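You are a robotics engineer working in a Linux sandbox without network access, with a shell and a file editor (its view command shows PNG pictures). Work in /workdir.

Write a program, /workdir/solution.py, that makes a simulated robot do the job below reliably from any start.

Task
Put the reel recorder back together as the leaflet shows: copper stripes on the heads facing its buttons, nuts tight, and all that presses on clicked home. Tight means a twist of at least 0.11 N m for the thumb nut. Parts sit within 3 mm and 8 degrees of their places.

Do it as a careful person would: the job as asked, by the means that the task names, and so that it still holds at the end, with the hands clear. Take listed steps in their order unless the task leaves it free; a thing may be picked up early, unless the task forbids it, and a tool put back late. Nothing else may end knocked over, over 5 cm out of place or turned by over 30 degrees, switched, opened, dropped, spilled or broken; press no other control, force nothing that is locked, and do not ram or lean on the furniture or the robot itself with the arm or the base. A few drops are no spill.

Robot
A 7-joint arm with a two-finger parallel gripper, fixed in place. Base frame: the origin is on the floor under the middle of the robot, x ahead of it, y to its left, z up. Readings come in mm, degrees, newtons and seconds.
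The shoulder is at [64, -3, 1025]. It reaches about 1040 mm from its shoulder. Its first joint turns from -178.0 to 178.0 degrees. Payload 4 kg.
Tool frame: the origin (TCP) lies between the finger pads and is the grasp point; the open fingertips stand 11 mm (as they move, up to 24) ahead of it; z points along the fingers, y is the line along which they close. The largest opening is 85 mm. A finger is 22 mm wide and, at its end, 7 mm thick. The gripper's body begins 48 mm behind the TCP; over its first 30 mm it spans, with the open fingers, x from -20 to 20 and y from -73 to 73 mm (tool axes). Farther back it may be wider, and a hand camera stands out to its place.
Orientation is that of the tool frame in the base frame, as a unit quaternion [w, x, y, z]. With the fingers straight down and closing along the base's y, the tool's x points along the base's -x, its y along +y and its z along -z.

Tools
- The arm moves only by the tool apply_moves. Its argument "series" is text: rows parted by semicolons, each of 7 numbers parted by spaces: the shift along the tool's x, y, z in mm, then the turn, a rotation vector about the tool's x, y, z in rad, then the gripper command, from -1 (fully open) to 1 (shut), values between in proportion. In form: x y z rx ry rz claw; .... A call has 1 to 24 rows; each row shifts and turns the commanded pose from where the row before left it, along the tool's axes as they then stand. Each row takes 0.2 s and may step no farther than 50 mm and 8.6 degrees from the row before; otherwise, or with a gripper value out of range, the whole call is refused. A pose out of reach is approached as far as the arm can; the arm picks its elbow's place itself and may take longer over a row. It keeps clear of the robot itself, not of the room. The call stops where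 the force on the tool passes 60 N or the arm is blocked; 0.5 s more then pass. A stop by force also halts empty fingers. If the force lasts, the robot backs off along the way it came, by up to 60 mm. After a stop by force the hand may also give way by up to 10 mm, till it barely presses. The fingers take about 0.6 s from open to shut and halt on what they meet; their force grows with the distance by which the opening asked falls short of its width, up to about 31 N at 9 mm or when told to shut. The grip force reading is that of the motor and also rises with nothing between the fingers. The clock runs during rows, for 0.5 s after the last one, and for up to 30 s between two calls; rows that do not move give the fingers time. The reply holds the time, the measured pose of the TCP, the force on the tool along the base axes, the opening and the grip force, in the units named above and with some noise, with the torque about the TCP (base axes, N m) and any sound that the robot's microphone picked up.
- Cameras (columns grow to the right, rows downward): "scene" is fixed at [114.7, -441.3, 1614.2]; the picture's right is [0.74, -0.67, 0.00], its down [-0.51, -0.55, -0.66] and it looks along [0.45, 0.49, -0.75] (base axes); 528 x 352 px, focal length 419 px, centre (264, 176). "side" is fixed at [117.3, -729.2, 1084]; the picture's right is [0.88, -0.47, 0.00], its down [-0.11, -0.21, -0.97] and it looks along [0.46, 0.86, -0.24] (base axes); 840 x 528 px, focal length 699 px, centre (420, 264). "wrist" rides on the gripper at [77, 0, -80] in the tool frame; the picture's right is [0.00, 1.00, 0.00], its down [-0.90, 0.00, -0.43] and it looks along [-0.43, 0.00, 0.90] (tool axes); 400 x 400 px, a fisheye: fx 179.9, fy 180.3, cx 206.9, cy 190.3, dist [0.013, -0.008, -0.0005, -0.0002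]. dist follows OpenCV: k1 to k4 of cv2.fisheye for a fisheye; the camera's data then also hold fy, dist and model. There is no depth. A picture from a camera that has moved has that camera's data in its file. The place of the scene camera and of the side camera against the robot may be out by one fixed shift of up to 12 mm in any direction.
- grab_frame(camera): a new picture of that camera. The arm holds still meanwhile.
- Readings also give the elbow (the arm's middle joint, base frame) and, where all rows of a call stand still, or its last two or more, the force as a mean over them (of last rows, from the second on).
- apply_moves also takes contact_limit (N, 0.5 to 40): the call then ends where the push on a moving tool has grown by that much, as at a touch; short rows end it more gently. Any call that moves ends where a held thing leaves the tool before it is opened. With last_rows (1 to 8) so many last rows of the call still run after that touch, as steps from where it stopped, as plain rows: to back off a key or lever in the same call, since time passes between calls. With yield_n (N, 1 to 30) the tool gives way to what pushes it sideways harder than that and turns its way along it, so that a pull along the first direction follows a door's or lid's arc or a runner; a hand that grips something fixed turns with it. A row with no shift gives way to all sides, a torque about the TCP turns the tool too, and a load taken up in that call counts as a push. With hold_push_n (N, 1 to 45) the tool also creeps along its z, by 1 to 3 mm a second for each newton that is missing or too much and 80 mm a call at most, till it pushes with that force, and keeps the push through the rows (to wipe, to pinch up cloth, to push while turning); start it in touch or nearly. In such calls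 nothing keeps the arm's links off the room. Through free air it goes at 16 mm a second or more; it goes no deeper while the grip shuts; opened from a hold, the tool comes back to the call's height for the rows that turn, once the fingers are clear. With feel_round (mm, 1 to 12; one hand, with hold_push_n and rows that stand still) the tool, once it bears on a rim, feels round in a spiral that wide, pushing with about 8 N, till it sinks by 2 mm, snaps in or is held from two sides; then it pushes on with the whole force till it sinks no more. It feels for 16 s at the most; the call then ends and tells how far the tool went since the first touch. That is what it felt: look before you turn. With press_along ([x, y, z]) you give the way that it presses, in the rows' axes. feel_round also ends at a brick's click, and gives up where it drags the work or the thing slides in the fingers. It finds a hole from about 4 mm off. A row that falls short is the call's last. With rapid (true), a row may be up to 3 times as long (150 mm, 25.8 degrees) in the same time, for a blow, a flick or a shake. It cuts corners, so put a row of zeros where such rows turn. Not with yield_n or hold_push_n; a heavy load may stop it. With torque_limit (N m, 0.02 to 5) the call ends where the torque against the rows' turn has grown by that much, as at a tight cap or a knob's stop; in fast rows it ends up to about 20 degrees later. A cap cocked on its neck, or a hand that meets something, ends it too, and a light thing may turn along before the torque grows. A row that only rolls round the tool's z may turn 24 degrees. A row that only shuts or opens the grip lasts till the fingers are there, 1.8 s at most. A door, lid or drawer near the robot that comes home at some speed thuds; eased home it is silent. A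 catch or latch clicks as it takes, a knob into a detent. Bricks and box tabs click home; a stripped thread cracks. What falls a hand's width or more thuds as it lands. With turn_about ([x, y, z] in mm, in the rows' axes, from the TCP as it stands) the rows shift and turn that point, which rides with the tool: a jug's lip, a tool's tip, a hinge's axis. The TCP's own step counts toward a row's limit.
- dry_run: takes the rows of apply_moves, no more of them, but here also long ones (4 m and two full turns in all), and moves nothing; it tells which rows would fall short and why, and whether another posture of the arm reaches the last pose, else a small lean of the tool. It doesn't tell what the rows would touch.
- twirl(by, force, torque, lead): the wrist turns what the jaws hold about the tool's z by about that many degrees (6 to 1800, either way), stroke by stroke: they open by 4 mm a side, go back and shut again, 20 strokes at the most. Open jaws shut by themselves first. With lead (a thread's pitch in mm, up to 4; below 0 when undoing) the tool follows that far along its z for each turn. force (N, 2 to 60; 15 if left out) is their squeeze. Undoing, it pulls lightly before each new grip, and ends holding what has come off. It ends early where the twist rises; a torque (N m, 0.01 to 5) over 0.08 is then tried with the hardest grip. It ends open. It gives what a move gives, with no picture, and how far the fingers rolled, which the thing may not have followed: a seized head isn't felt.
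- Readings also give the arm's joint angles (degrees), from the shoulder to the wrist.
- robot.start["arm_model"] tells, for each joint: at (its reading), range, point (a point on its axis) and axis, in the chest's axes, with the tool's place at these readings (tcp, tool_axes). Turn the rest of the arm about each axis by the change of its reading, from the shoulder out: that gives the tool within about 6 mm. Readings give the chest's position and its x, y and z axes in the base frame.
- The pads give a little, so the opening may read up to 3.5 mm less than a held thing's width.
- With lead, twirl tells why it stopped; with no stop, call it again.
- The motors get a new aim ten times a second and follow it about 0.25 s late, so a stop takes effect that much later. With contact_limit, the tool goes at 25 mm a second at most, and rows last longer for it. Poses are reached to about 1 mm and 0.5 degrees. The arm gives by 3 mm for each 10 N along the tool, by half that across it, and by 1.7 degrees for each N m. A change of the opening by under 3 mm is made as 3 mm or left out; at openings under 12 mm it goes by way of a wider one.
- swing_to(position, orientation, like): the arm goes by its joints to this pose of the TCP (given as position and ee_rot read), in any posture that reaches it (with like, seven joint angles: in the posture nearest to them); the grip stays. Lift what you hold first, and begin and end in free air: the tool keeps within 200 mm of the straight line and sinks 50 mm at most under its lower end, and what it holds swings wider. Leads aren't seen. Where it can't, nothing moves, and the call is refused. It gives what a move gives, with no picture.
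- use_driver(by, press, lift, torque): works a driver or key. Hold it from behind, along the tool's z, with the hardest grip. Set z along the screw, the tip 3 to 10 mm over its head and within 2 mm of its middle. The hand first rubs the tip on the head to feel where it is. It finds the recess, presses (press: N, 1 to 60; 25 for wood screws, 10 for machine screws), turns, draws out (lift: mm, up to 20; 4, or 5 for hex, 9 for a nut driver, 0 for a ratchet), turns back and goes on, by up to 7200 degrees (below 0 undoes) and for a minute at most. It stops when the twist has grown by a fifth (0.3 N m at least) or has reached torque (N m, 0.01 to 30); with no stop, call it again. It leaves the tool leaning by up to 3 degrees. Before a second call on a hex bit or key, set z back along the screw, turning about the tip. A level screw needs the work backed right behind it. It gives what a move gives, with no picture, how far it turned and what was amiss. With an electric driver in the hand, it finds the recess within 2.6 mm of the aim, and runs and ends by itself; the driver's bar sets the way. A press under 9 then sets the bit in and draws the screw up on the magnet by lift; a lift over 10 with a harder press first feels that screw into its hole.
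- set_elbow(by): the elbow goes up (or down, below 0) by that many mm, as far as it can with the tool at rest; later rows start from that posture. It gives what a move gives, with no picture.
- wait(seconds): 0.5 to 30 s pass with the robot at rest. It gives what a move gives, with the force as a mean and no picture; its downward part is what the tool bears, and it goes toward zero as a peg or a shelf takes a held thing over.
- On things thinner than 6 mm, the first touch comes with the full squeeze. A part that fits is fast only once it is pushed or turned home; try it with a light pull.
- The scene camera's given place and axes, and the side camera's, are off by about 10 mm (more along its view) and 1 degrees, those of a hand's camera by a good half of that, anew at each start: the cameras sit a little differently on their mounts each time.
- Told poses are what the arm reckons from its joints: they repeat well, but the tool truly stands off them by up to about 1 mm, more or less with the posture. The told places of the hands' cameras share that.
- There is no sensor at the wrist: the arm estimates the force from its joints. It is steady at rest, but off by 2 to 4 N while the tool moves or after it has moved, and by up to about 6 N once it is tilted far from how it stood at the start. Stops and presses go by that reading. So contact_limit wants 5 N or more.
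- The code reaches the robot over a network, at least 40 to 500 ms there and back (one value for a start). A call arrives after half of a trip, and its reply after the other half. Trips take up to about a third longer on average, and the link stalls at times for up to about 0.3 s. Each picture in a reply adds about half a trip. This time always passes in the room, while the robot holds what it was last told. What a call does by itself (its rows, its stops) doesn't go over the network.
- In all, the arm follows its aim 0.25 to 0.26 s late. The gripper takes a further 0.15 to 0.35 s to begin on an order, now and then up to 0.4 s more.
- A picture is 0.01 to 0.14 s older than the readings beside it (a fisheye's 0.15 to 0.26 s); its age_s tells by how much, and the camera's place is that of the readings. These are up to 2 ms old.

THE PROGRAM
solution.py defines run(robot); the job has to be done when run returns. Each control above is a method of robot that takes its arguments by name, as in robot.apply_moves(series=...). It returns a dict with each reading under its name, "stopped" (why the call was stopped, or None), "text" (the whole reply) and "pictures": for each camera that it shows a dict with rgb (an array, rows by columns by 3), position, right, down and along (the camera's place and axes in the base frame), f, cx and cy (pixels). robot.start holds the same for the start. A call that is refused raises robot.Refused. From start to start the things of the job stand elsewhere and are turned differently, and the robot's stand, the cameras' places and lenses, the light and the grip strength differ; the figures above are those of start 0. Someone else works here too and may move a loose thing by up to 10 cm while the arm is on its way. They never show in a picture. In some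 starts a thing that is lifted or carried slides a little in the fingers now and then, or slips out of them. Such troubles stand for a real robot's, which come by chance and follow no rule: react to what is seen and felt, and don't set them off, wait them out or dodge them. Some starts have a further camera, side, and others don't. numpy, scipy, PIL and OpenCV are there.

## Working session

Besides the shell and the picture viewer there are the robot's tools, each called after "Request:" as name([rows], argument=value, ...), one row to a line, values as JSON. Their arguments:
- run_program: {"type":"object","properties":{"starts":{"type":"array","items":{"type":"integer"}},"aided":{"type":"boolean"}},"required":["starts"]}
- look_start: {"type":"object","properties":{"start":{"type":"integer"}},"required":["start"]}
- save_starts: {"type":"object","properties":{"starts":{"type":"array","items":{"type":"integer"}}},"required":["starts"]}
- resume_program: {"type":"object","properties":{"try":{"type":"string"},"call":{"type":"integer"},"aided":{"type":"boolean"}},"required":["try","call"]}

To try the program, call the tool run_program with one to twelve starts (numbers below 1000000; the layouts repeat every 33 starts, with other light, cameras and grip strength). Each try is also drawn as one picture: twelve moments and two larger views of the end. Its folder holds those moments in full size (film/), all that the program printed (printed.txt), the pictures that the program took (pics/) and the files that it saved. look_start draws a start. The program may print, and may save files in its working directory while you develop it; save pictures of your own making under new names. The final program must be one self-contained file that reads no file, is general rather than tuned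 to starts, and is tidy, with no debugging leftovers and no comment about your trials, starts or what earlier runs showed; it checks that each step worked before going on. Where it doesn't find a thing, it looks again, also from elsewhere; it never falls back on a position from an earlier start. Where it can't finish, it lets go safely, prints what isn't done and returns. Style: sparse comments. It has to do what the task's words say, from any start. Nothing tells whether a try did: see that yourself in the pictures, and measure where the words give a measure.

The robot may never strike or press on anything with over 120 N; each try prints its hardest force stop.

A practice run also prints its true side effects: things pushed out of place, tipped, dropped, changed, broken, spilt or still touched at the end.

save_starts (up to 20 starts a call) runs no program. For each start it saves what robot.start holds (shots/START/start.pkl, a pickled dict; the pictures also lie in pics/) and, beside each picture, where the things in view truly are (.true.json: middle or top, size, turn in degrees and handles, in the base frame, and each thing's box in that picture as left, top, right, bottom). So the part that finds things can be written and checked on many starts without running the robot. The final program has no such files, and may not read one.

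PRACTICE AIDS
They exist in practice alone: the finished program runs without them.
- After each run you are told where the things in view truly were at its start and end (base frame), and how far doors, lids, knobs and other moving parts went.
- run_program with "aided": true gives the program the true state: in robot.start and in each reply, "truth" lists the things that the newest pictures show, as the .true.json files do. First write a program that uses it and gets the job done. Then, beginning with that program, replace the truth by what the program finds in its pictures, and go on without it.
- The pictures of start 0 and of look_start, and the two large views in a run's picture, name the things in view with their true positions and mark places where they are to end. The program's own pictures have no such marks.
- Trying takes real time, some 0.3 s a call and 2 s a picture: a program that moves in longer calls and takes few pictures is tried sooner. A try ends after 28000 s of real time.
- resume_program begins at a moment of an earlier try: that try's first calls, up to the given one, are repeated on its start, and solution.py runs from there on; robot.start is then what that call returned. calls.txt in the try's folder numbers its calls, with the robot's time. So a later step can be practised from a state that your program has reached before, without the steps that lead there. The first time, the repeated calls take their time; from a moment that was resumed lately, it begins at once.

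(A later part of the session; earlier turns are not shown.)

Request:
run_program(starts=[0,2,6,9,10,16,25,28], aided=true)

```text
start 0: the program crashed; ended at 51 s after 25 calls; force stops 0; side effects: none; picture: runs/010_start0/film.png
truly, at the start (base frame, mm): reel recorder deck middle [570.0, 150.0, 804.0], turned -90.0 degrees; reel table middle [613.0, 591.0, 754.0], turned -72.0 degrees; full tape reel middle [635.0, 405.0, 767.0], turned -90.0 degrees; guide roller middle [351.0, 495.0, 748.0], turned 88.0 degrees; reel table middle [728.0, -272.0, 752.0], turned 59.0 degrees; empty tape reel middle [635.0, -105.0, 767.0], turned -90.0 degrees; guide roller middle [484.0, -271.0, 755.0], turned 7.0 degrees; pinch roller middle [353.0, -21.0, 751.0], turned 109.0 degrees; reel keeper middle [532.0, 543.0, 759.0], turned -143.0 degrees; control knob middle [350.0, 594.0, 753.0], turned 0.0 degrees; reel keeper middle [392.0, -143.0, 759.0], turned -166.0 degrees; control knob middle [365.0, 237.0, 757.0], turned -92.0 degrees; thumb nut middle [436.0, 542.0, 755.0], turned 73.0 degrees; thumb nut middle [529.0, -319.0, 751.0], turned -166.0 degrees; thumb nut middle [416.0, 8.0, 755.0], turned 37.0 degrees; erase head middle [346.0, 399.0, 754.0], turned 166.0 degrees
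truly, at the end (base frame, mm): reel recorder deck middle [570.0, 150.0, 804.0], turned -90.0 degrees; reel table middle [613.0, 591.0, 754.0], turned -72.0 degrees; full tape reel middle [635.0, 405.0, 767.0], turned -90.0 degrees; guide roller middle [351.0, 495.0, 748.0], turned 88.0 degrees; reel table middle [728.0, -272.0, 752.0], turned 59.0 degrees; empty tape reel middle [635.0, -105.0, 767.0], turned -90.0 degrees; guide roller middle [484.0, -271.0, 755.0], turned 7.0 degrees; pinch roller middle [353.0, -21.0, 751.0], turned 109.0 degrees; reel keeper middle [532.0, 543.0, 759.0], turned -143.0 degrees; control knob middle [350.0, 594.0, 753.0], turned 0.0 degrees; reel keeper middle [392.0, -143.0, 759.0], turned -166.0 degrees; control knob middle [365.0, 237.0, 757.0], turned -92.0 degrees; thumb nut middle [436.0, 542.0, 755.0], turned 73.0 degrees; thumb nut middle [529.0, -319.0, 751.0], turned -166.0 degrees; thumb nut middle [416.0, 8.0, 755.0], turned 37.0 degrees; erase head middle [346.0, 399.0, 754.0], turned 166.0 degrees
Traceback (most recent call last):
  File "solution.py", line 608, in run
    S.append(pilot.look_at(board@[u,v,0],UP+board.R@[0,-.15*(v<0),0],215))
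             ~~~~~~~~~~~~~^^^^^^^^^^^^^^^^^^^^^^^^^^^^^^^^^^^^^^^^^^^^^^^
  File "solution.py", line 565, in look_at
    raise Trouble('no view of it')
<run_path>.Trouble: no view of it

start 2: the program crashed; ended at 54 s after 25 calls; force stops 0; side effects: none; picture: runs/010_start2/film.png
truly, at the start (base frame, mm): reel recorder deck middle [672.0, 119.0, 804.0], turned -90.0 degrees; reel table middle [712.0, 554.0, 754.0], turned 135.0 degrees; full tape reel middle [738.0, 374.0, 767.0], turned -90.0 degrees; guide roller middle [550.0, 533.0, 755.0], turned 64.0 degrees; reel table middle [705.0, -314.0, 754.0], turned -107.0 degrees; empty tape reel middle [736.0, -136.0, 767.0], turned -90.0 degrees; guide roller middle [448.0, -102.0, 748.0], turned 83.0 degrees; pinch roller middle [451.0, -25.0, 751.0], turned -176.0 degrees; reel keeper middle [484.0, 500.0, 759.0], turned -52.0 degrees; control knob middle [564.0, 471.0, 757.0], turned -54.0 degrees; reel keeper middle [487.0, -245.0, 759.0], turned 58.0 degrees; control knob middle [529.0, 311.0, 757.0], turned -42.0 degrees; thumb nut middle [449.0, 419.0, 751.0], turned -90.0 degrees; thumb nut middle [574.0, -331.0, 755.0], turned 125.0 degrees; thumb nut middle [646.0, -116.0, 755.0], turned 6.0 degrees; erase head middle [607.0, 555.0, 759.0], turned 84.0 degrees
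truly, at the end (base frame, mm): reel recorder deck middle [672.0, 119.0, 804.0], turned -90.0 degrees; reel table middle [712.0, 554.0, 754.0], turned 135.0 degrees; full tape reel middle [738.0, 374.0, 767.0], turned -90.0 degrees; guide roller middle [550.0, 533.0, 755.0], turned 64.0 degrees; reel table middle [705.0, -314.0, 754.0], turned -107.0 degrees; empty tape reel middle [736.0, -136.0, 767.0], turned -90.0 degrees; guide roller middle [448.0, -102.0, 748.0], turned 83.0 degrees; pinch roller middle [451.0, -25.0, 751.0], turned -176.0 degrees; reel keeper middle [484.0, 500.0, 759.0], turned -52.0 degrees; control knob middle [564.0, 471.0, 757.0], turned -54.0 degrees; reel keeper middle [487.0, -245.0, 759.0], turned 58.0 degrees; control knob middle [529.0, 311.0, 757.0], turned -42.0 degrees; thumb nut middle [449.0, 419.0, 751.0], turned -90.0 degrees; thumb nut middle [574.0, -331.0, 755.0], turned 125.0 degrees; thumb nut middle [646.0, -116.0, 755.0], turned 6.0 degrees; erase head middle [607.0, 555.0, 759.0], turned 84.0 degrees
Traceback (most recent call last):
  File "solution.py", line 608, in run
    S.append(pilot.look_at(board@[u,v,0],UP+board.R@[0,-.15*(v<0),0],215))
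             ~~~~~~~~~~~~~^^^^^^^^^^^^^^^^^^^^^^^^^^^^^^^^^^^^^^^^^^^^^^^
  File "solution.py", line 565, in look_at
    raise Trouble('no view of it')
<run_path>.Trouble: no view of it

start 6: the program crashed; ended at 50 s after 25 calls; force stops 0; side effects: none; picture: runs/010_start6/film.png
truly, at the start (base frame, mm): reel recorder deck middle [424.0, 9.0, 804.0], turned -90.0 degrees; reel table middle [446.0, 474.0, 752.0], turned -91.0 degrees; full tape reel middle [491.0, 263.0, 767.0], turned -90.0 degrees; guide roller middle [272.0, 317.0, 755.0], turned -4.0 degrees; reel table middle [531.0, -467.0, 750.0], turned 166.0 degrees; empty tape reel middle [487.0, -247.0, 767.0], turned -90.0 degrees; guide roller middle [302.0, -343.0, 755.0], turned -78.0 degrees; pinch roller middle [234.0, 59.0, 755.0], turned -66.0 degrees; reel keeper middle [204.0, 362.0, 750.0], turned -82.0 degrees; control knob middle [371.0, 466.0, 757.0], turned -157.0 degrees; reel keeper middle [298.0, -389.0, 759.0], turned -93.0 degrees; control knob middle [236.0, 125.0, 757.0], turned 32.0 degrees; thumb nut middle [220.0, 214.0, 755.0], turned -1.0 degrees; thumb nut middle [242.0, -388.0, 755.0], turned 128.0 degrees; thumb nut middle [367.0, -473.0, 746.0], turned 175.0 degrees; erase head middle [414.0, 421.0, 759.0], turned -14.0 degrees
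truly, at the end (base frame, mm): reel recorder deck middle [424.0, 9.0, 804.0], turned -90.0 degrees; reel table middle [446.0, 474.0, 752.0], turned -91.0 degrees; full tape reel middle [491.0, 263.0, 767.0], turned -90.0 degrees; guide roller middle [272.0, 317.0, 755.0], turned -4.0 degrees; reel table middle [531.0, -467.0, 750.0], turned 166.0 degrees; empty tape reel middle [487.0, -247.0, 767.0], turned -90.0 degrees; guide roller middle [302.0, -343.0, 755.0], turned -78.0 degrees; pinch roller middle [234.0, 59.0, 755.0], turned -66.0 degrees; reel keeper middle [204.0, 362.0, 750.0], turned -82.0 degrees; control knob middle [371.0, 466.0, 757.0], turned -157.0 degrees; reel keeper middle [298.0, -389.0, 759.0], turned -93.0 degrees; control knob middle [236.0, 125.0, 757.0], turned 32.0 degrees; thumb nut middle [220.0, 214.0, 755.0], turned -1.0 degrees; thumb nut middle [242.0, -388.0, 755.0], turned 128.0 degrees; thumb nut middle [367.0, -473.0, 746.0], turned 175.0 degrees; erase head middle [414.0, 421.0, 759.0], turned -14.0 degrees
Traceback (most recent call last):
  File "solution.py", line 608, in run
    S.append(pilot.look_at(board@[u,v,0],UP+board.R@[0,-.15*(v<0),0],215))
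             ~~~~~~~~~~~~~^^^^^^^^^^^^^^^^^^^^^^^^^^^^^^^^^^^^^^^^^^^^^^^
  File "solution.py", line 565, in look_at
    raise Trouble('no view of it')
<run_path>.Trouble: no view of it

start 9: the program crashed; ended at 54 s after 25 calls; force stops 0; side effects: none; picture: runs/010_start9/film.png
truly, at the start (base frame, mm): reel recorder deck middle [555.0, 27.0, 804.0], turned -90.0 degrees; reel table middle [676.0, 362.0, 754.0], turned 121.0 degrees; full tape reel middle [635.0, 305.0, 767.0], turned -90.0 degrees; guide roller middle [539.0, 443.0, 755.0], turned 17.0 degrees; reel table middle [848.0, -254.0, 745.0], turned -114.0 degrees; empty tape reel middle [635.0, -205.0, 767.0], turned -90.0 degrees; guide roller middle [449.0, -387.0, 755.0], turned -174.0 degrees; pinch roller middle [374.0, 105.0, 755.0], turned 50.0 degrees; reel keeper middle [383.0, 216.0, 759.0], turned 76.0 degrees; control knob middle [362.0, 369.0, 757.0], turned 71.0 degrees; reel keeper middle [379.0, -331.0, 759.0], turned -8.0 degrees; control knob middle [507.0, 328.0, 757.0], turned 160.0 degrees; thumb nut middle [478.0, 529.0, 746.0], turned -97.0 degrees; thumb nut middle [473.0, -195.0, 755.0], turned -85.0 degrees; thumb nut middle [365.0, -125.0, 755.0], turned 112.0 degrees; erase head middle [377.0, 498.0, 759.0], turned 22.0 degrees
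truly, at the end (base frame, mm): reel recorder deck middle [555.0, 27.0, 804.0], turned -90.0 degrees; full tape reel middle [635.0, 305.0, 767.0], turned -90.0 degrees; guide roller middle [539.0, 443.0, 755.0], turned 17.0 degrees; reel table middle [848.0, -254.0, 745.0], turned -114.0 degrees; empty tape reel middle [635.0, -205.0, 767.0], turned -90.0 degrees; guide roller middle [449.0, -387.0, 755.0], turned -174.0 degrees; pinch roller middle [374.0, 105.0, 755.0], turned 50.0 degrees; reel keeper middle [383.0, 216.0, 759.0], turned 76.0 degrees; control knob middle [362.0, 369.0, 757.0], turned 71.0 degrees; reel keeper middle [379.0, -331.0, 759.0], turned -8.0 degrees; control knob middle [507.0, 328.0, 757.0], turned 160.0 degrees; thumb nut middle [478.0, 529.0, 746.0], turned -97.0 degrees; thumb nut middle [473.0, -195.0, 755.0], turned -85.0 degrees; thumb nut middle [365.0, -125.0, 755.0], turned 112.0 degrees; erase head middle [377.0, 498.0, 759.0], turned 22.0 degrees; play head middle [376.0, 438.0, 759.0], turned -172.0 degrees
Traceback (most recent call last):
  File "solution.py", line 608, in run
    S.append(pilot.look_at(board@[u,v,0],UP+board.R@[0,-.15*(v<0),0],215))
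             ~~~~~~~~~~~~~^^^^^^^^^^^^^^^^^^^^^^^^^^^^^^^^^^^^^^^^^^^^^^^
  File "solution.py", line 565, in look_at
    raise Trouble('no view of it')
<run_path>.Trouble: no view of it

start 10: the program crashed; ended at 47 s after 25 calls; force stops 0; side effects: none; picture: runs/010_start10/film.png
truly, at the start (base frame, mm): reel recorder deck middle [427.0, 30.0, 804.0], turned -91.0 degrees; reel table middle [576.0, 476.0, 754.0], turned 106.0 degrees; full tape reel middle [495.0, 284.0, 767.0], turned -91.0 degrees; guide roller middle [335.0, 229.0, 755.0], turned -129.0 degrees; reel table middle [583.0, -401.0, 751.0], turned -173.0 degrees; empty tape reel middle [490.0, -226.0, 767.0], turned -91.0 degrees; guide roller middle [414.0, -384.0, 755.0], turned 101.0 degrees; pinch roller middle [291.0, -382.0, 755.0], turned -172.0 degrees; reel keeper middle [227.0, 455.0, 759.0], turned -153.0 degrees; control knob middle [306.0, 475.0, 757.0], turned 62.0 degrees; reel keeper middle [359.0, -254.0, 759.0], turned -119.0 degrees; control knob middle [247.0, 221.0, 757.0], turned -142.0 degrees; thumb nut middle [362.0, 521.0, 746.0], turned -169.0 degrees; thumb nut middle [346.0, -380.0, 755.0], turned 76.0 degrees; thumb nut middle [380.0, -338.0, 755.0], turned -5.0 degrees; erase head middle [199.0, 135.0, 749.0], turned 81.0 degrees
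truly, at the end (base frame, mm): reel recorder deck middle [427.0, 30.0, 804.0], turned -91.0 degrees; reel table middle [576.0, 476.0, 754.0], turned 106.0 degrees; full tape reel middle [495.0, 284.0, 767.0], turned -91.0 degrees; guide roller middle [335.0, 229.0, 755.0], turned -129.0 degrees; reel table middle [583.0, -401.0, 751.0], turned -173.0 degrees; empty tape reel middle [490.0, -226.0, 767.0], turned -91.0 degrees; guide roller middle [414.0, -384.0, 755.0], turned 101.0 degrees; pinch roller middle [291.0, -382.0, 755.0], turned -172.0 degrees; reel keeper middle [227.0, 455.0, 759.0], turned -153.0 degrees; control knob middle [306.0, 475.0, 757.0], turned 62.0 degrees; reel keeper middle [359.0, -254.0, 759.0], turned -119.0 degrees; control knob middle [247.0, 221.0, 757.0], turned -142.0 degrees; thumb nut middle [362.0, 521.0, 746.0], turned -169.0 degrees; thumb nut middle [346.0, -380.0, 755.0], turned 76.0 degrees; thumb nut middle [380.0, -338.0, 755.0], turned -5.0 degrees; erase head middle [199.0, 135.0, 749.0], turned 81.0 degrees
Traceback (most recent call last):
  File "solution.py", line 608, in run
    S.append(pilot.look_at(board@[u,v,0],UP+board.R@[0,-.15*(v<0),0],215))
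             ~~~~~~~~~~~~~^^^^^^^^^^^^^^^^^^^^^^^^^^^^^^^^^^^^^^^^^^^^^^^
  File "solution.py", line 565, in look_at
    raise Trouble('no view of it')
<run_path>.Trouble: no view of it

start 16: the program crashed; ended at 57 s after 25 calls; force stops 0; side effects: none; picture: runs/010_start16/film.png
truly, at the start (base frame, mm): reel recorder deck middle [478.0, 98.0, 804.0], turned 92.0 degrees; reel table middle [673.0, 502.0, 753.0], turned -142.0 degrees; full tape reel middle [585.0, 355.0, 767.0], turned -90.0 degrees; guide roller middle [493.0, 330.0, 755.0], turned 151.0 degrees; reel table middle [669.0, -293.0, 754.0], turned 85.0 degrees; empty tape reel middle [585.0, -155.0, 767.0], turned -90.0 degrees; guide roller middle [439.0, -208.0, 755.0], turned -41.0 degrees; pinch roller middle [361.0, -244.0, 755.0], turned -29.0 degrees; reel keeper middle [298.0, 384.0, 750.0], turned -87.0 degrees; control knob middle [317.0, 343.0, 757.0], turned 3.0 degrees; reel keeper middle [521.0, -320.0, 759.0], turned -29.0 degrees; control knob middle [439.0, 555.0, 757.0], turned -113.0 degrees; thumb nut middle [422.0, 507.0, 755.0], turned 54.0 degrees; thumb nut middle [322.0, -137.0, 755.0], turned -174.0 degrees; thumb nut middle [366.0, -196.0, 755.0], turned 156.0 degrees; erase head middle [424.0, 367.0, 759.0], turned 31.0 degrees
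truly, at the end (base frame, mm): reel recorder deck middle [478.0, 98.0, 804.0], turned 92.0 degrees; reel table middle [673.0, 502.0, 753.0], turned -142.0 degrees; full tape reel middle [585.0, 355.0, 767.0], turned -90.0 degrees; guide roller middle [493.0, 330.0, 755.0], turned 151.0 degrees; reel table middle [669.0, -293.0, 754.0], turned 85.0 degrees; empty tape reel middle [585.0, -155.0, 767.0], turned -90.0 degrees; guide roller middle [439.0, -208.0, 755.0], turned -41.0 degrees; pinch roller middle [361.0, -244.0, 755.0], turned -29.0 degrees; reel keeper middle [298.0, 384.0, 750.0], turned -87.0 degrees; control knob middle [317.0, 343.0, 757.0], turned 3.0 degrees; reel keeper middle [521.0, -320.0, 759.0], turned -29.0 degrees; control knob middle [439.0, 555.0, 757.0], turned -113.0 degrees; thumb nut middle [422.0, 507.0, 755.0], turned 54.0 degrees; thumb nut middle [322.0, -137.0, 755.0], turned -174.0 degrees; thumb nut middle [366.0, -196.0, 755.0], turned 156.0 degrees; erase head middle [424.0, 367.0, 759.0], turned 31.0 degrees
Traceback (most recent call last):
  File "solution.py", line 608, in run
    S.append(pilot.look_at(board@[u,v,0],UP+board.R@[0,-.15*(v<0),0],215))
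             ~~~~~~~~~~~~~^^^^^^^^^^^^^^^^^^^^^^^^^^^^^^^^^^^^^^^^^^^^^^^
  File "solution.py", line 565, in look_at
    raise Trouble('no view of it')
<run_path>.Trouble: no view of it

start 25: the program crashed; ended at 49 s after 25 calls; force stops 0; side effects: none; picture: runs/010_start25/film.png
truly, at the start (base frame, mm): reel recorder deck middle [520.0, 150.0, 804.0], turned -90.0 degrees; reel table middle [683.0, 495.0, 751.0], turned 87.0 degrees; full tape reel middle [585.0, 405.0, 767.0], turned -90.0 degrees; guide roller middle [529.0, 522.0, 755.0], turned 37.0 degrees; reel table middle [686.0, -276.0, 750.0], turned 178.0 degrees; empty tape reel middle [585.0, -105.0, 767.0], turned -90.0 degrees; guide roller middle [400.0, -262.0, 755.0], turned 46.0 degrees; pinch roller middle [494.0, -178.0, 755.0], turned -108.0 degrees; reel keeper middle [297.0, 527.0, 750.0], turned 9.0 degrees; control knob middle [493.0, 626.0, 752.0], turned -171.0 degrees; reel keeper middle [433.0, -301.0, 759.0], turned 18.0 degrees; control knob middle [474.0, 409.0, 757.0], turned 34.0 degrees; thumb nut middle [416.0, 463.0, 755.0], turned 31.0 degrees; thumb nut middle [413.0, -146.0, 755.0], turned -46.0 degrees; thumb nut middle [503.0, -230.0, 755.0], turned 35.0 degrees; erase head middle [467.0, 523.0, 759.0], turned 88.0 degrees
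truly, at the end (base frame, mm): reel recorder deck middle [520.0, 150.0, 804.0], turned -90.0 degrees; reel table middle [683.0, 495.0, 751.0], turned 87.0 degrees; full tape reel middle [585.0, 405.0, 767.0], turned -90.0 degrees; guide roller middle [529.0, 522.0, 755.0], turned 37.0 degrees; reel table middle [686.0, -276.0, 750.0], turned 178.0 degrees; empty tape reel middle [585.0, -105.0, 767.0], turned -90.0 degrees; guide roller middle [400.0, -262.0, 755.0], turned 46.0 degrees; pinch roller middle [494.0, -178.0, 755.0], turned -108.0 degrees; reel keeper middle [297.0, 527.0, 750.0], turned 9.0 degrees; control knob middle [493.0, 626.0, 752.0], turned -171.0 degrees; reel keeper middle [433.0, -301.0, 759.0], turned 18.0 degrees; control knob middle [474.0, 409.0, 757.0], turned 34.0 degrees; thumb nut middle [416.0, 463.0, 755.0], turned 31.0 degrees; thumb nut middle [413.0, -146.0, 755.0], turned -46.0 degrees; thumb nut middle [503.0, -230.0, 755.0], turned 35.0 degrees; erase head middle [467.0, 523.0, 759.0], turned 88.0 degrees
Traceback (most recent call last):
  File "solution.py", line 608, in run
    S.append(pilot.look_at(board@[u,v,0],UP+board.R@[0,-.15*(v<0),0],215))
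             ~~~~~~~~~~~~~^^^^^^^^^^^^^^^^^^^^^^^^^^^^^^^^^^^^^^^^^^^^^^^
  File "solution.py", line 565, in look_at
    raise Trouble('no view of it')
<run_path>.Trouble: no view of it

start 28: the program crashed; ended at 56 s after 25 calls; force stops 0; side effects: none; picture: runs/010_start28/film.png
truly, at the start (base frame, mm): reel recorder deck middle [521.0, 65.0, 804.0], turned -91.0 degrees; reel table middle [679.0, 387.0, 753.0], turned 58.0 degrees; full tape reel middle [589.0, 319.0, 767.0], turned -91.0 degrees; guide roller middle [370.0, 144.0, 755.0], turned -133.0 degrees; reel table middle [585.0, -349.0, 754.0], turned -34.0 degrees; empty tape reel middle [582.0, -191.0, 767.0], turned -91.0 degrees; guide roller middle [411.0, -270.0, 755.0], turned -168.0 degrees; pinch roller middle [368.0, 64.0, 755.0], turned 54.0 degrees; reel keeper middle [479.0, 415.0, 759.0], turned 101.0 degrees; control knob middle [327.0, 363.0, 757.0], turned -144.0 degrees; reel keeper middle [326.0, -284.0, 759.0], turned -7.0 degrees; control knob middle [342.0, 548.0, 752.0], turned -179.0 degrees; thumb nut middle [434.0, 532.0, 751.0], turned 129.0 degrees; thumb nut middle [362.0, -178.0, 755.0], turned -59.0 degrees; thumb nut middle [496.0, -307.0, 755.0], turned -11.0 degrees; erase head middle [361.0, 8.0, 759.0], turned -104.0 degrees
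truly, at the end (base frame, mm): reel recorder deck middle [521.0, 65.0, 804.0], turned -91.0 degrees; reel table middle [679.0, 387.0, 753.0], turned 58.0 degrees; full tape reel middle [589.0, 319.0, 767.0], turned -91.0 degrees; guide roller middle [370.0, 144.0, 755.0], turned -133.0 degrees; reel table middle [585.0, -349.0, 754.0], turned -34.0 degrees; empty tape reel middle [582.0, -191.0, 767.0], turned -91.0 degrees; guide roller middle [411.0, -270.0, 755.0], turned -168.0 degrees; pinch roller middle [368.0, 64.0, 755.0], turned 54.0 degrees; reel keeper middle [479.0, 415.0, 759.0], turned 101.0 degrees; control knob middle [327.0, 363.0, 757.0], turned -144.0 degrees; reel keeper middle [326.0, -284.0, 759.0], turned -7.0 degrees; control knob middle [342.0, 548.0, 752.0], turned -179.0 degrees; thumb nut middle [434.0, 532.0, 751.0], turned 129.0 degrees; thumb nut middle [362.0, -178.0, 755.0], turned -59.0 degrees; thumb nut middle [496.0, -307.0, 755.0], turned -11.0 degrees; erase head middle [361.0, 8.0, 759.0], turned -104.0 degrees
Traceback (most recent call last):
  File "solution.py", line 608, in run
    S.append(pilot.look_at(board@[u,v,0],UP+board.R@[0,-.15*(v<0),0],215))
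             ~~~~~~~~~~~~~^^^^^^^^^^^^^^^^^^^^^^^^^^^^^^^^^^^^^^^^^^^^^^^
  File "solution.py", line 565, in look_at
    raise Trouble('no view of it')
<run_path>.Trouble: no view of it
```

```bash
cd /workdir && ls -la && cat build.sh && wc -l src/* src_dev/* && cat src/a_head.py
```

```text
total 188
drwxr-xr-x  9 agent agent  4096 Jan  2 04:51 .
drwxr-xr-x 22 root  root   4096 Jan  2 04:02 ..
-rw-r--r--  1 agent agent   940 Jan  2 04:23 ba0.py
-rw-r--r--  1 agent agent  2753 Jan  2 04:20 ba1.py
-rw-r--r--  1 agent agent  2679 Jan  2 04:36 base.py
-rwxr-xr-x  1 agent agent   183 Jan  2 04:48 build.sh
-rw-r--r--  1 agent agent   400 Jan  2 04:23 cal0.npy
-rw-r--r--  1 agent agent  1546 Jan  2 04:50 dev.py
-rw-r--r--  1 agent agent   690 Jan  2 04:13 e1.py
-rw-r--r--  1 agent agent   991 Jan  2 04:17 e2.py
-rw-r--r--  1 agent agent  1424 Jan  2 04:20 e3.py
-rw-r--r--  1 agent agent  1300 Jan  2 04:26 e4.py
-rw-r--r--  1 agent agent  2021 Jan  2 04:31 e5.py
-rw-r--r--  1 agent agent  2573 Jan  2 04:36 e6.py
-rw-r--r--  1 agent agent  1016 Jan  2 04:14 lf.py
drwxr-xr-x  2 agent agent  4096 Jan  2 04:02 pics
-rw-r--r--  1 agent agent  1403 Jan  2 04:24 post.py
-rw-r--r--  1 agent agent   608 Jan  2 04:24 post2.py
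-rw-r--r--  1 agent agent   386 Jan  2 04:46 pp.py
drwxr-xr-x 19 agent agent  4096 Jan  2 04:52 runs
drwxr-xr-x 40 agent agent  4096 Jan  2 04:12 shots
-rw-r--r--  1 agent agent 25851 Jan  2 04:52 sol.py
-rw-r--r--  1 agent agent 29481 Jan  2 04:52 solution.py
drwxr-xr-x  2 agent agent  4096 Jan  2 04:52 src
drwxr-xr-x  2 agent agent  4096 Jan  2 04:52 src_dev
drwxr-xr-x  3 agent agent  4096 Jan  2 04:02 start0
-rw-r--r--  1 agent agent   700 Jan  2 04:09 survey.py
-rw-r--r--  1 agent agent   979 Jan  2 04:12 survey2.py
-rw-r--r--  1 agent agent  1115 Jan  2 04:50 t1.py
-rw-r--r--  1 agent agent   526 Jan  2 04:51 t2.py
-rw-r--r--  1 agent agent   560 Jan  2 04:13 tri.py
drwxr-xr-x  2 agent agent  4096 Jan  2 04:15 v
-rw-r--r--  1 agent agent  1357 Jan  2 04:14 vis.py
#!/bin/bash
cd /workdir; cat src/*.py > sol.py
if [ -n "$1" ]; then cat sol.py src_dev/log.py src_dev/$1.py > solution.py; else cp sol.py solution.py; fi
python3 -c "import solution"
  129 src/a_head.py
  200 src/b_view.py
   63 src/d_terrain.py
  174 src/e_arm.py
   24 src_dev/collect1.py
   39 src_dev/collect2.py
   19 src_dev/log.py
  648 total
"""Reassembles the reel recorder in the leaflet's order, guided by the wrist camera and by touch."""
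from dataclasses import dataclass, field
from functools import lru_cache
from itertools import product

import cv2
import numpy as np
from scipy import ndimage
from scipy.optimize import least_squares, linear_sum_assignment
from scipy.spatial.transform import Rotation

UP = np.array([0.0, 0.0, 1.0])


class Trouble(Exception):
    """A step failed in a way that another attempt may get round."""


# ---------------------------------------------------------------- geometry

def turn(axis, degrees):
    return Rotation.from_euler(axis, degrees, degrees=True).as_matrix()


def spin(vector):
    return Rotation.from_rotvec(vector).as_matrix()


def unit(v):
    v = np.asarray(v, float)
    return v / (np.linalg.norm(v, axis=-1, keepdims=True) + 1e-12)


def wrap(degrees):
    return (degrees + 180) % 360 - 180


def bearing(v):
    return np.degrees(np.arctan2(v[1], v[0]))


def angle(a, b):
    return np.degrees(np.arccos(np.clip(unit(a) @ unit(b), -1, 1)))


def level(degrees):
    return np.array([np.cos(np.radians(degrees)), np.sin(np.radians(degrees)), 0.0])


def align(a, b):
    """The smallest rotation that takes direction a to direction b."""
    return spin(unit(np.cross(a, b)) * np.radians(angle(a, b)))


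def hand(heading, pitch=0.0, roll=0.0):
    """Fingers down with the camera toward heading; pitch swings the fingers to the camera's side."""
    return turn('z', heading) @ np.diag([1.0, -1.0, -1.0]) @ turn('y', pitch) @ turn('x', roll)


@dataclass
class Pose:
    p: np.ndarray
    R: np.ndarray

    def __matmul__(self, other):
        if isinstance(other, Pose):
            return Pose(self.p + self.R @ other.p, self.R @ other.R)
        return np.asarray(other, float) @ self.R.T + self.p

    @property
    def inverse(self):
        return Pose(-self.R.T @ self.p, self.R.T)

    @property
    def yaw(self):
        return bearing(self.R[:, 0])

    @property
    def tilt(self):
        return angle(self.R[:, 2], UP)

    def shifted(self, by):
        return Pose(self.p + by, self.R)


def flat(x, y, z, yaw):
    return Pose(np.array([x, y, z], float), turn('z', yaw))


# ---------------------------------------------------------------- the gripper

def tip_ahead(opening):
    return np.sqrt(57.15 ** 2 - (opening / 2 - 5.2) ** 2) - 32.5


def tube(sections, step):
    """Points on the outside of a body given by its sections (x0, x1, y0, y1, z)."""
    x0, x1, y0, y1, z = sections[0]
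    points = [(x, y, z) for x in np.arange(x0, x1, step) for y in np.arange(y0, y1, step)]
    for a, b in zip(np.array(sections[:-1], float), np.array(sections[1:], float)):
        for x0, x1, y0, y1, z in np.linspace(a, b, int(abs(b - a).max() / step) + 2):
            xs = np.linspace(x0, x1, int(abs(x1 - x0) / step) + 2)
            ys = np.linspace(y0, y1, int(abs(y1 - y0) / step) + 2)
            points += [(x, y, z) for x in xs for y in (y0, y1)] + [(x, y, z) for x in (x0, x1) for y in ys]
    return np.array(points)


@lru_cache(None)
def gripper_pieces(opening):
    """The gripper as convex point sets in the tool frame; the camera sees the first seven."""
    w, tip = opening / 2, tip_ahead(opening)
    knuckle, crank = w + 30, (54 + 0.42 * w, -66 - 0.5 * w)
    finger = [tube([(-11, 11, w, w + 7.5, tip), (-11, 11, w, w + 7.5, tip - 6)], 4),
              tube([(-11, 11, w, w + 13.5, tip - 6), (-11, 11, w, w + 13.5, tip - 36)], 4),
              tube([(-14, 14, w, w + 16, tip - 36), (-15, 15, w - 3, knuckle, tip - 43),
                    (-19, 19, 0, crank[0] + 2, crank[1])], 7)]
    return finger + [piece * [1, -1, 1] for piece in finger] + [
        tube([(-20, 20, -25, 25, -48), (-20, 20, -45, 45, -80)], 10),
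        tube([(-56, 96, -20, 20, -79), (-56, 96, -20, 20, -115)], 10),
        tube([(-38, 38, -45, 45, -98), (-46, 82, -46, 46, -140), (-46, 82, -46, 46, -200),
              (-46, 46, -46, 46, -210), (-46, 46, -46, 46, -340)], 18)]


@lru_cache(None)
def gripper_points(opening):
    """Points of the fingers, and points of all the rest."""
    pieces = gripper_pieces(opening)
    return np.vstack([pieces[i] for i in (0, 1, 3, 4)]), np.vstack([pieces[i] for i in (2, 5, 6, 7, 8)])
```

```bash
cd /workdir && cat src/b_view.py
```

```text
# ---------------------------------------------------------------- the camera

def sample(image, pixels, outside=0.0):
    """Bilinear values of an image at pixel positions (..., 2)."""
    q = np.asarray(pixels, np.float32)
    rows = q.reshape(-1, q.shape[-2], 2)
    values = [cv2.remap(image, rows[i:i + 30000], None, cv2.INTER_LINEAR, borderValue=(outside,) * 4)
              for i in range(0, len(rows), 30000)]
    return np.concatenate(values).reshape(q.shape[:-1] + image.shape[2:])


def told_pose(picture):
    axes = np.array([picture['right'], picture['down'], picture['along']], float).T
    return Pose(np.array(picture['position'], float), Rotation.from_matrix(axes).as_matrix())


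class View:
    """A wrist picture. error corrects the told camera: shift (3), turn (3), focal length, centre (2), distortion."""

    def __init__(self, picture, mount, opening, error):
        self.picture, self.opening = picture, opening
        self.rgb = np.asarray(picture['rgb'], np.float32)
        self.told = told_pose(picture)
        self.tool = self.told @ mount.inverse
        self.correct(error)
        self.mask_gripper(3 if error.any() else 14)

    def correct(self, error):
        picture = self.picture
        self.camera = self.told @ Pose(error[:3], spin(error[3:6] / 100))
        self.focal = np.array([picture['f'], picture.get('fy', picture['f'])]) * (1 + error[6] / 100)
        self.centre = np.array([picture['cx'], picture['cy']]) + error[7:9]
        self.dist = np.array(picture['dist'], float) + [error[9] / 100, 0, 0, 0]

    def project(self, points):
        q = (np.asarray(points, float) - self.camera.p) @ self.camera.R
        r = np.hypot(q[..., 0], q[..., 1]) + 1e-9
        theta = np.arctan2(r, q[..., 2])
        t, k = np.minimum(theta, 1.4) ** 2, self.dist
        bent = theta * (1 + t * (k[0] + t * (k[1] + t * (k[2] + t * k[3]))))
        return self.centre + self.focal * q[..., :2] * (bent / r)[..., None]

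    def mask_gripper(self, margin):
        free = (ndimage.grey_closing(self.rgb.max(2), 5) > 8).astype(np.uint8)
        circle = np.zeros_like(free)
        cv2.circle(circle, tuple(int(c) for c in self.centre), min(free.shape) // 2 - 2, 1, -1)
        free &= circle
        for piece in gripper_pieces(round(self.opening))[:7]:
            cv2.fillConvexPoly(free, cv2.convexHull(np.round(self.project(self.tool @ piece)).astype(np.int32)), 0)
        disc = cv2.getStructuringElement(cv2.MORPH_ELLIPSE, (2 * margin + 1,) * 2)
        self.free = cv2.erode(free, disc).astype(np.float32)

    def lookup(self, points):
        """Colours at points in space, and how far they are unhidden by the gripper."""
        pixels = self.project(points)
        return sample(self.rgb, pixels), sample(self.free, pixels)


def plan_grid(frame, half, step, height=0.0):
    """A grid of points on a plane; rows run along the frame's y, columns along its x."""
    x, y = np.meshgrid(*[np.arange(-h, h + step / 2, step) for h in half])
    return frame @ np.stack([x, y, np.full_like(x, height)], -1)


# ---------------------------------------------------------------- deck and board

# Deck frame: origin in the middle of the top plate, x to the right of one who faces the buttons.
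DECK_HEIGHT, DECK_HALF, PLATE_HALF = 75.0, (150.0, 117.5), (145.0, 112.5)
BOARD_HEIGHT, BOARD_HALF, MAT_HALF = 9.0, (460.0, 180.0), (452.0, 172.0)
RED_SQUARE, GREEN_SQUARE = (-25.5, 1.5, -112.5, -85.7), (12.5, 39.5, -112.5, -85.7)
BLACK_SEAT, GREY_SEAT = (-44, -22, -60.1, -40.1), (-8, 14, -60.1, -40.1)


def outline(box, step, inward, sides='lrfb'):
    """Rows (x, y, outward x, outward y, r, g, b) round a rectangle; inward weighs the colours that rise inside."""
    x0, x1, y0, y1 = box
    xs, ys = [np.linspace(a + 3, b - 3, int((b - a) / step)) for a, b in ((x0, x1), (y0, y1))]
    rows = {'l': [(x0, y, -1, 0) for y in ys], 'r': [(x1, y, 1, 0) for y in ys],
            'f': [(x, y0, 0, -1) for x in xs], 'b': [(x, y1, 0, 1) for x in xs]}
    return np.array([row + inward for side in sides for row in rows[side]], float)


def centred(half):
    return -half[0], half[0], -half[1], half[1]


DECK_EDGES = np.vstack([outline(centred(PLATE_HALF), 6, (0.5, 0.3, 0.2)),
                        outline(RED_SQUARE, 3, (0, -0.6, -0.4), 'lrb'), outline(GREEN_SQUARE, 3, (-0.6, 0, -0.4), 'lrb'),
                        outline(BLACK_SEAT, 3, (-0.3, -0.4, -0.3), 'rfb'), outline(GREY_SEAT, 3, (-0.5, -0.5, 0), 'lfb')])
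BOARD_EDGES = outline(centred(MAT_HALF), 10, (-0.9, 0.1, 0.2))


def find_edges(view, frame, edges, span):
    """Where the edges show, within span pixels of their expected places: points, pixels, normals."""
    local = np.c_[edges[:, :2], np.zeros(len(edges))]
    outward = np.c_[edges[:, 2:4], np.zeros(len(edges))]
    start = view.project(frame @ local)
    along = unit(view.project(frame @ (local + np.cross(outward, UP))) - start)
    normal = along[:, ::-1] * [1, -1]
    normal *= np.sign(((view.project(frame @ (local + outward)) - start) * normal).sum(1))[:, None]
    steps = np.arange(-span - 1, span + 1.01, 0.25)
    pixels = start[:, None] + steps[None, :, None] * normal[:, None]
    profile = (sample(view.rgb, pixels) * edges[:, None, 4:]).sum(2)
    fall = -ndimage.gaussian_filter1d(profile, 3, axis=1, order=1, mode='nearest')
    best = fall.argmax(1).clip(1, len(steps) - 2)
    a, b, c = [fall[np.arange(len(edges)), best + i] for i in (-1, 0, 1)]
    offset = steps[best] + 0.125 * (a - c) / np.minimum(a - 2 * b + c, -1e-6)
    good = (abs(offset) < span) & (b > 0.7) & (sample(view.free, pixels).min(1) > 0.5)
    return local[good], (start + offset[:, None] * normal)[good], normal[good]


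def fit_outline(views, frame, edges, spans, error=None, free_height=False, near=None):
    """Fits a flat frame to its edges, and the camera's error too where one is given.

    Returns the frame, the error and the number of edge points that agree."""
    x = np.r_[frame.p, frame.yaw, np.zeros(10) if error is None else error]
    free = np.array([True, True, free_height, True] + [error is not None] * 10)
    slack = np.array([1e3, 1e3, 1e3, 1e3, 6, 6, 6, 1.5, 1.5, 1.5, 1, 2, 2, 1])[free]
    prior = np.r_[x[:4], np.zeros(10)][free]

    def apply(values):
        x[free] = values
        if error is not None:
            for view in views:
                view.correct(x[4:])
        return flat(*x[:4])

    def misfit(values, found):
        now = apply(values)
        return [((view.project(now @ local) - pixels) * normal).sum(1)
                for view, (local, pixels, normal) in zip(views, found)]

    for span in spans:
        found = [find_edges(view, flat(*x[:4]), edges, span) for view in views]
        local = np.vstack([f[0] for f in found])
        weight = 1 if near is None else 1 / np.hypot(1, np.linalg.norm(local[:, :2] - near, axis=1) / 100)
        values = least_squares(lambda v: np.r_[np.concatenate(misfit(v, found)) * weight, (v - prior) / slack],
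                               x[free], loss='cauchy', f_scale=max(0.25, span / 8)).x
        agree = int((abs(np.concatenate(misfit(values, found))) < 0.7).sum())
    return flat(*x[:4]), x[4:].copy(), agree


def overhead(views, frame, half, step):
    """The views merged into one picture of a plane."""
    grid = plan_grid(frame, half, step)
    total, weight = 0.0, 1e-6
    for view in views:
        rgb, free = view.lookup(grid)
        total, weight = total + rgb * free[..., None], weight + free[..., None]
    return (total / weight).astype(np.float32)


def match_pattern(image, paint, half, step, yaws):
    """The best place of a painted pattern in an overhead picture: score, x, y (from its middle), yaw."""
    best = (-np.inf, 0, 0, 0)
    for yaw in yaws:
        grid = plan_grid(flat(0, 0, 0, -yaw), (half, half), step)
        pattern = paint(grid[..., 0], grid[..., 1]).astype(np.float32)
        _, score, _, (column, row) = cv2.minMaxLoc(cv2.matchTemplate(image, pattern, cv2.TM_CCORR))
        offset = (np.array(pattern.shape[:2]) - image.shape[:2]) / 2 + (row, column)
        best = max(best, (score, offset[1] * step, offset[0] * step, yaw))
    return best


def inside(x, y, box, margin=0.0):
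    return (x > box[0] - margin) & (x < box[1] + margin) & (y > box[2] - margin) & (y < box[3] + margin)


def paint_board(x, y):
    green = inside(x, y, centred(MAT_HALF))
    return np.where(green, 1.0, -3.0 * inside(x, y, centred(MAT_HALF), 25))


def paint_deck(x, y):
    plate = inside(x, y, centred(PLATE_HALF))
    red, green = inside(x, y, RED_SQUARE), inside(x, y, GREEN_SQUARE)
    cream = np.where(plate & ~red & ~green, 1.0, -3.0 * inside(x, y, centred(PLATE_HALF), 12))
    return np.dstack([cream, 12.0 * (red * 1.0 - green)])


def spot_board(views, middle):
    """A first guess of the board's frame in wide views; its y axis points away from the robot."""
    frame = Pose(middle, np.eye(3))
    red, green, blue = np.moveaxis(overhead(views, frame, (950, 1100), 6) + 8, -1, 0)
    greenness = np.clip((green / np.maximum(red, blue) - 1.08) * 10, -0.5, 1).astype(np.float32)
    _, x, y, yaw = match_pattern(greenness, paint_board, 522, 6, np.arange(-180, 0, 2.0))
    return flat(middle[0] + x, middle[1] + y, middle[2], yaw)


def spot_deck(views, board):
    """A first guess of the deck's frame, and how well the pattern matched."""
    frame = board.shifted(UP * DECK_HEIGHT)
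    image = overhead(views, frame, (600, 330), 3)
    red, green, blue = np.moveaxis(image + 8, -1, 0)
    bright = image.min(2) / np.percentile(image.min(2), 95)
    features = np.dstack([np.clip(bright * 4 - 2.2, -1, 1), np.clip(np.log(red / green) * 2, -1, 1)])
    score, x, y, yaw = match_pattern(features.astype(np.float32), paint_deck, 201, 3, np.arange(0, 360, 3.0))
    return frame @ flat(x, y, 0, yaw), score / (4 * PLATE_HALF[0] * PLATE_HALF[1] / 9)
```

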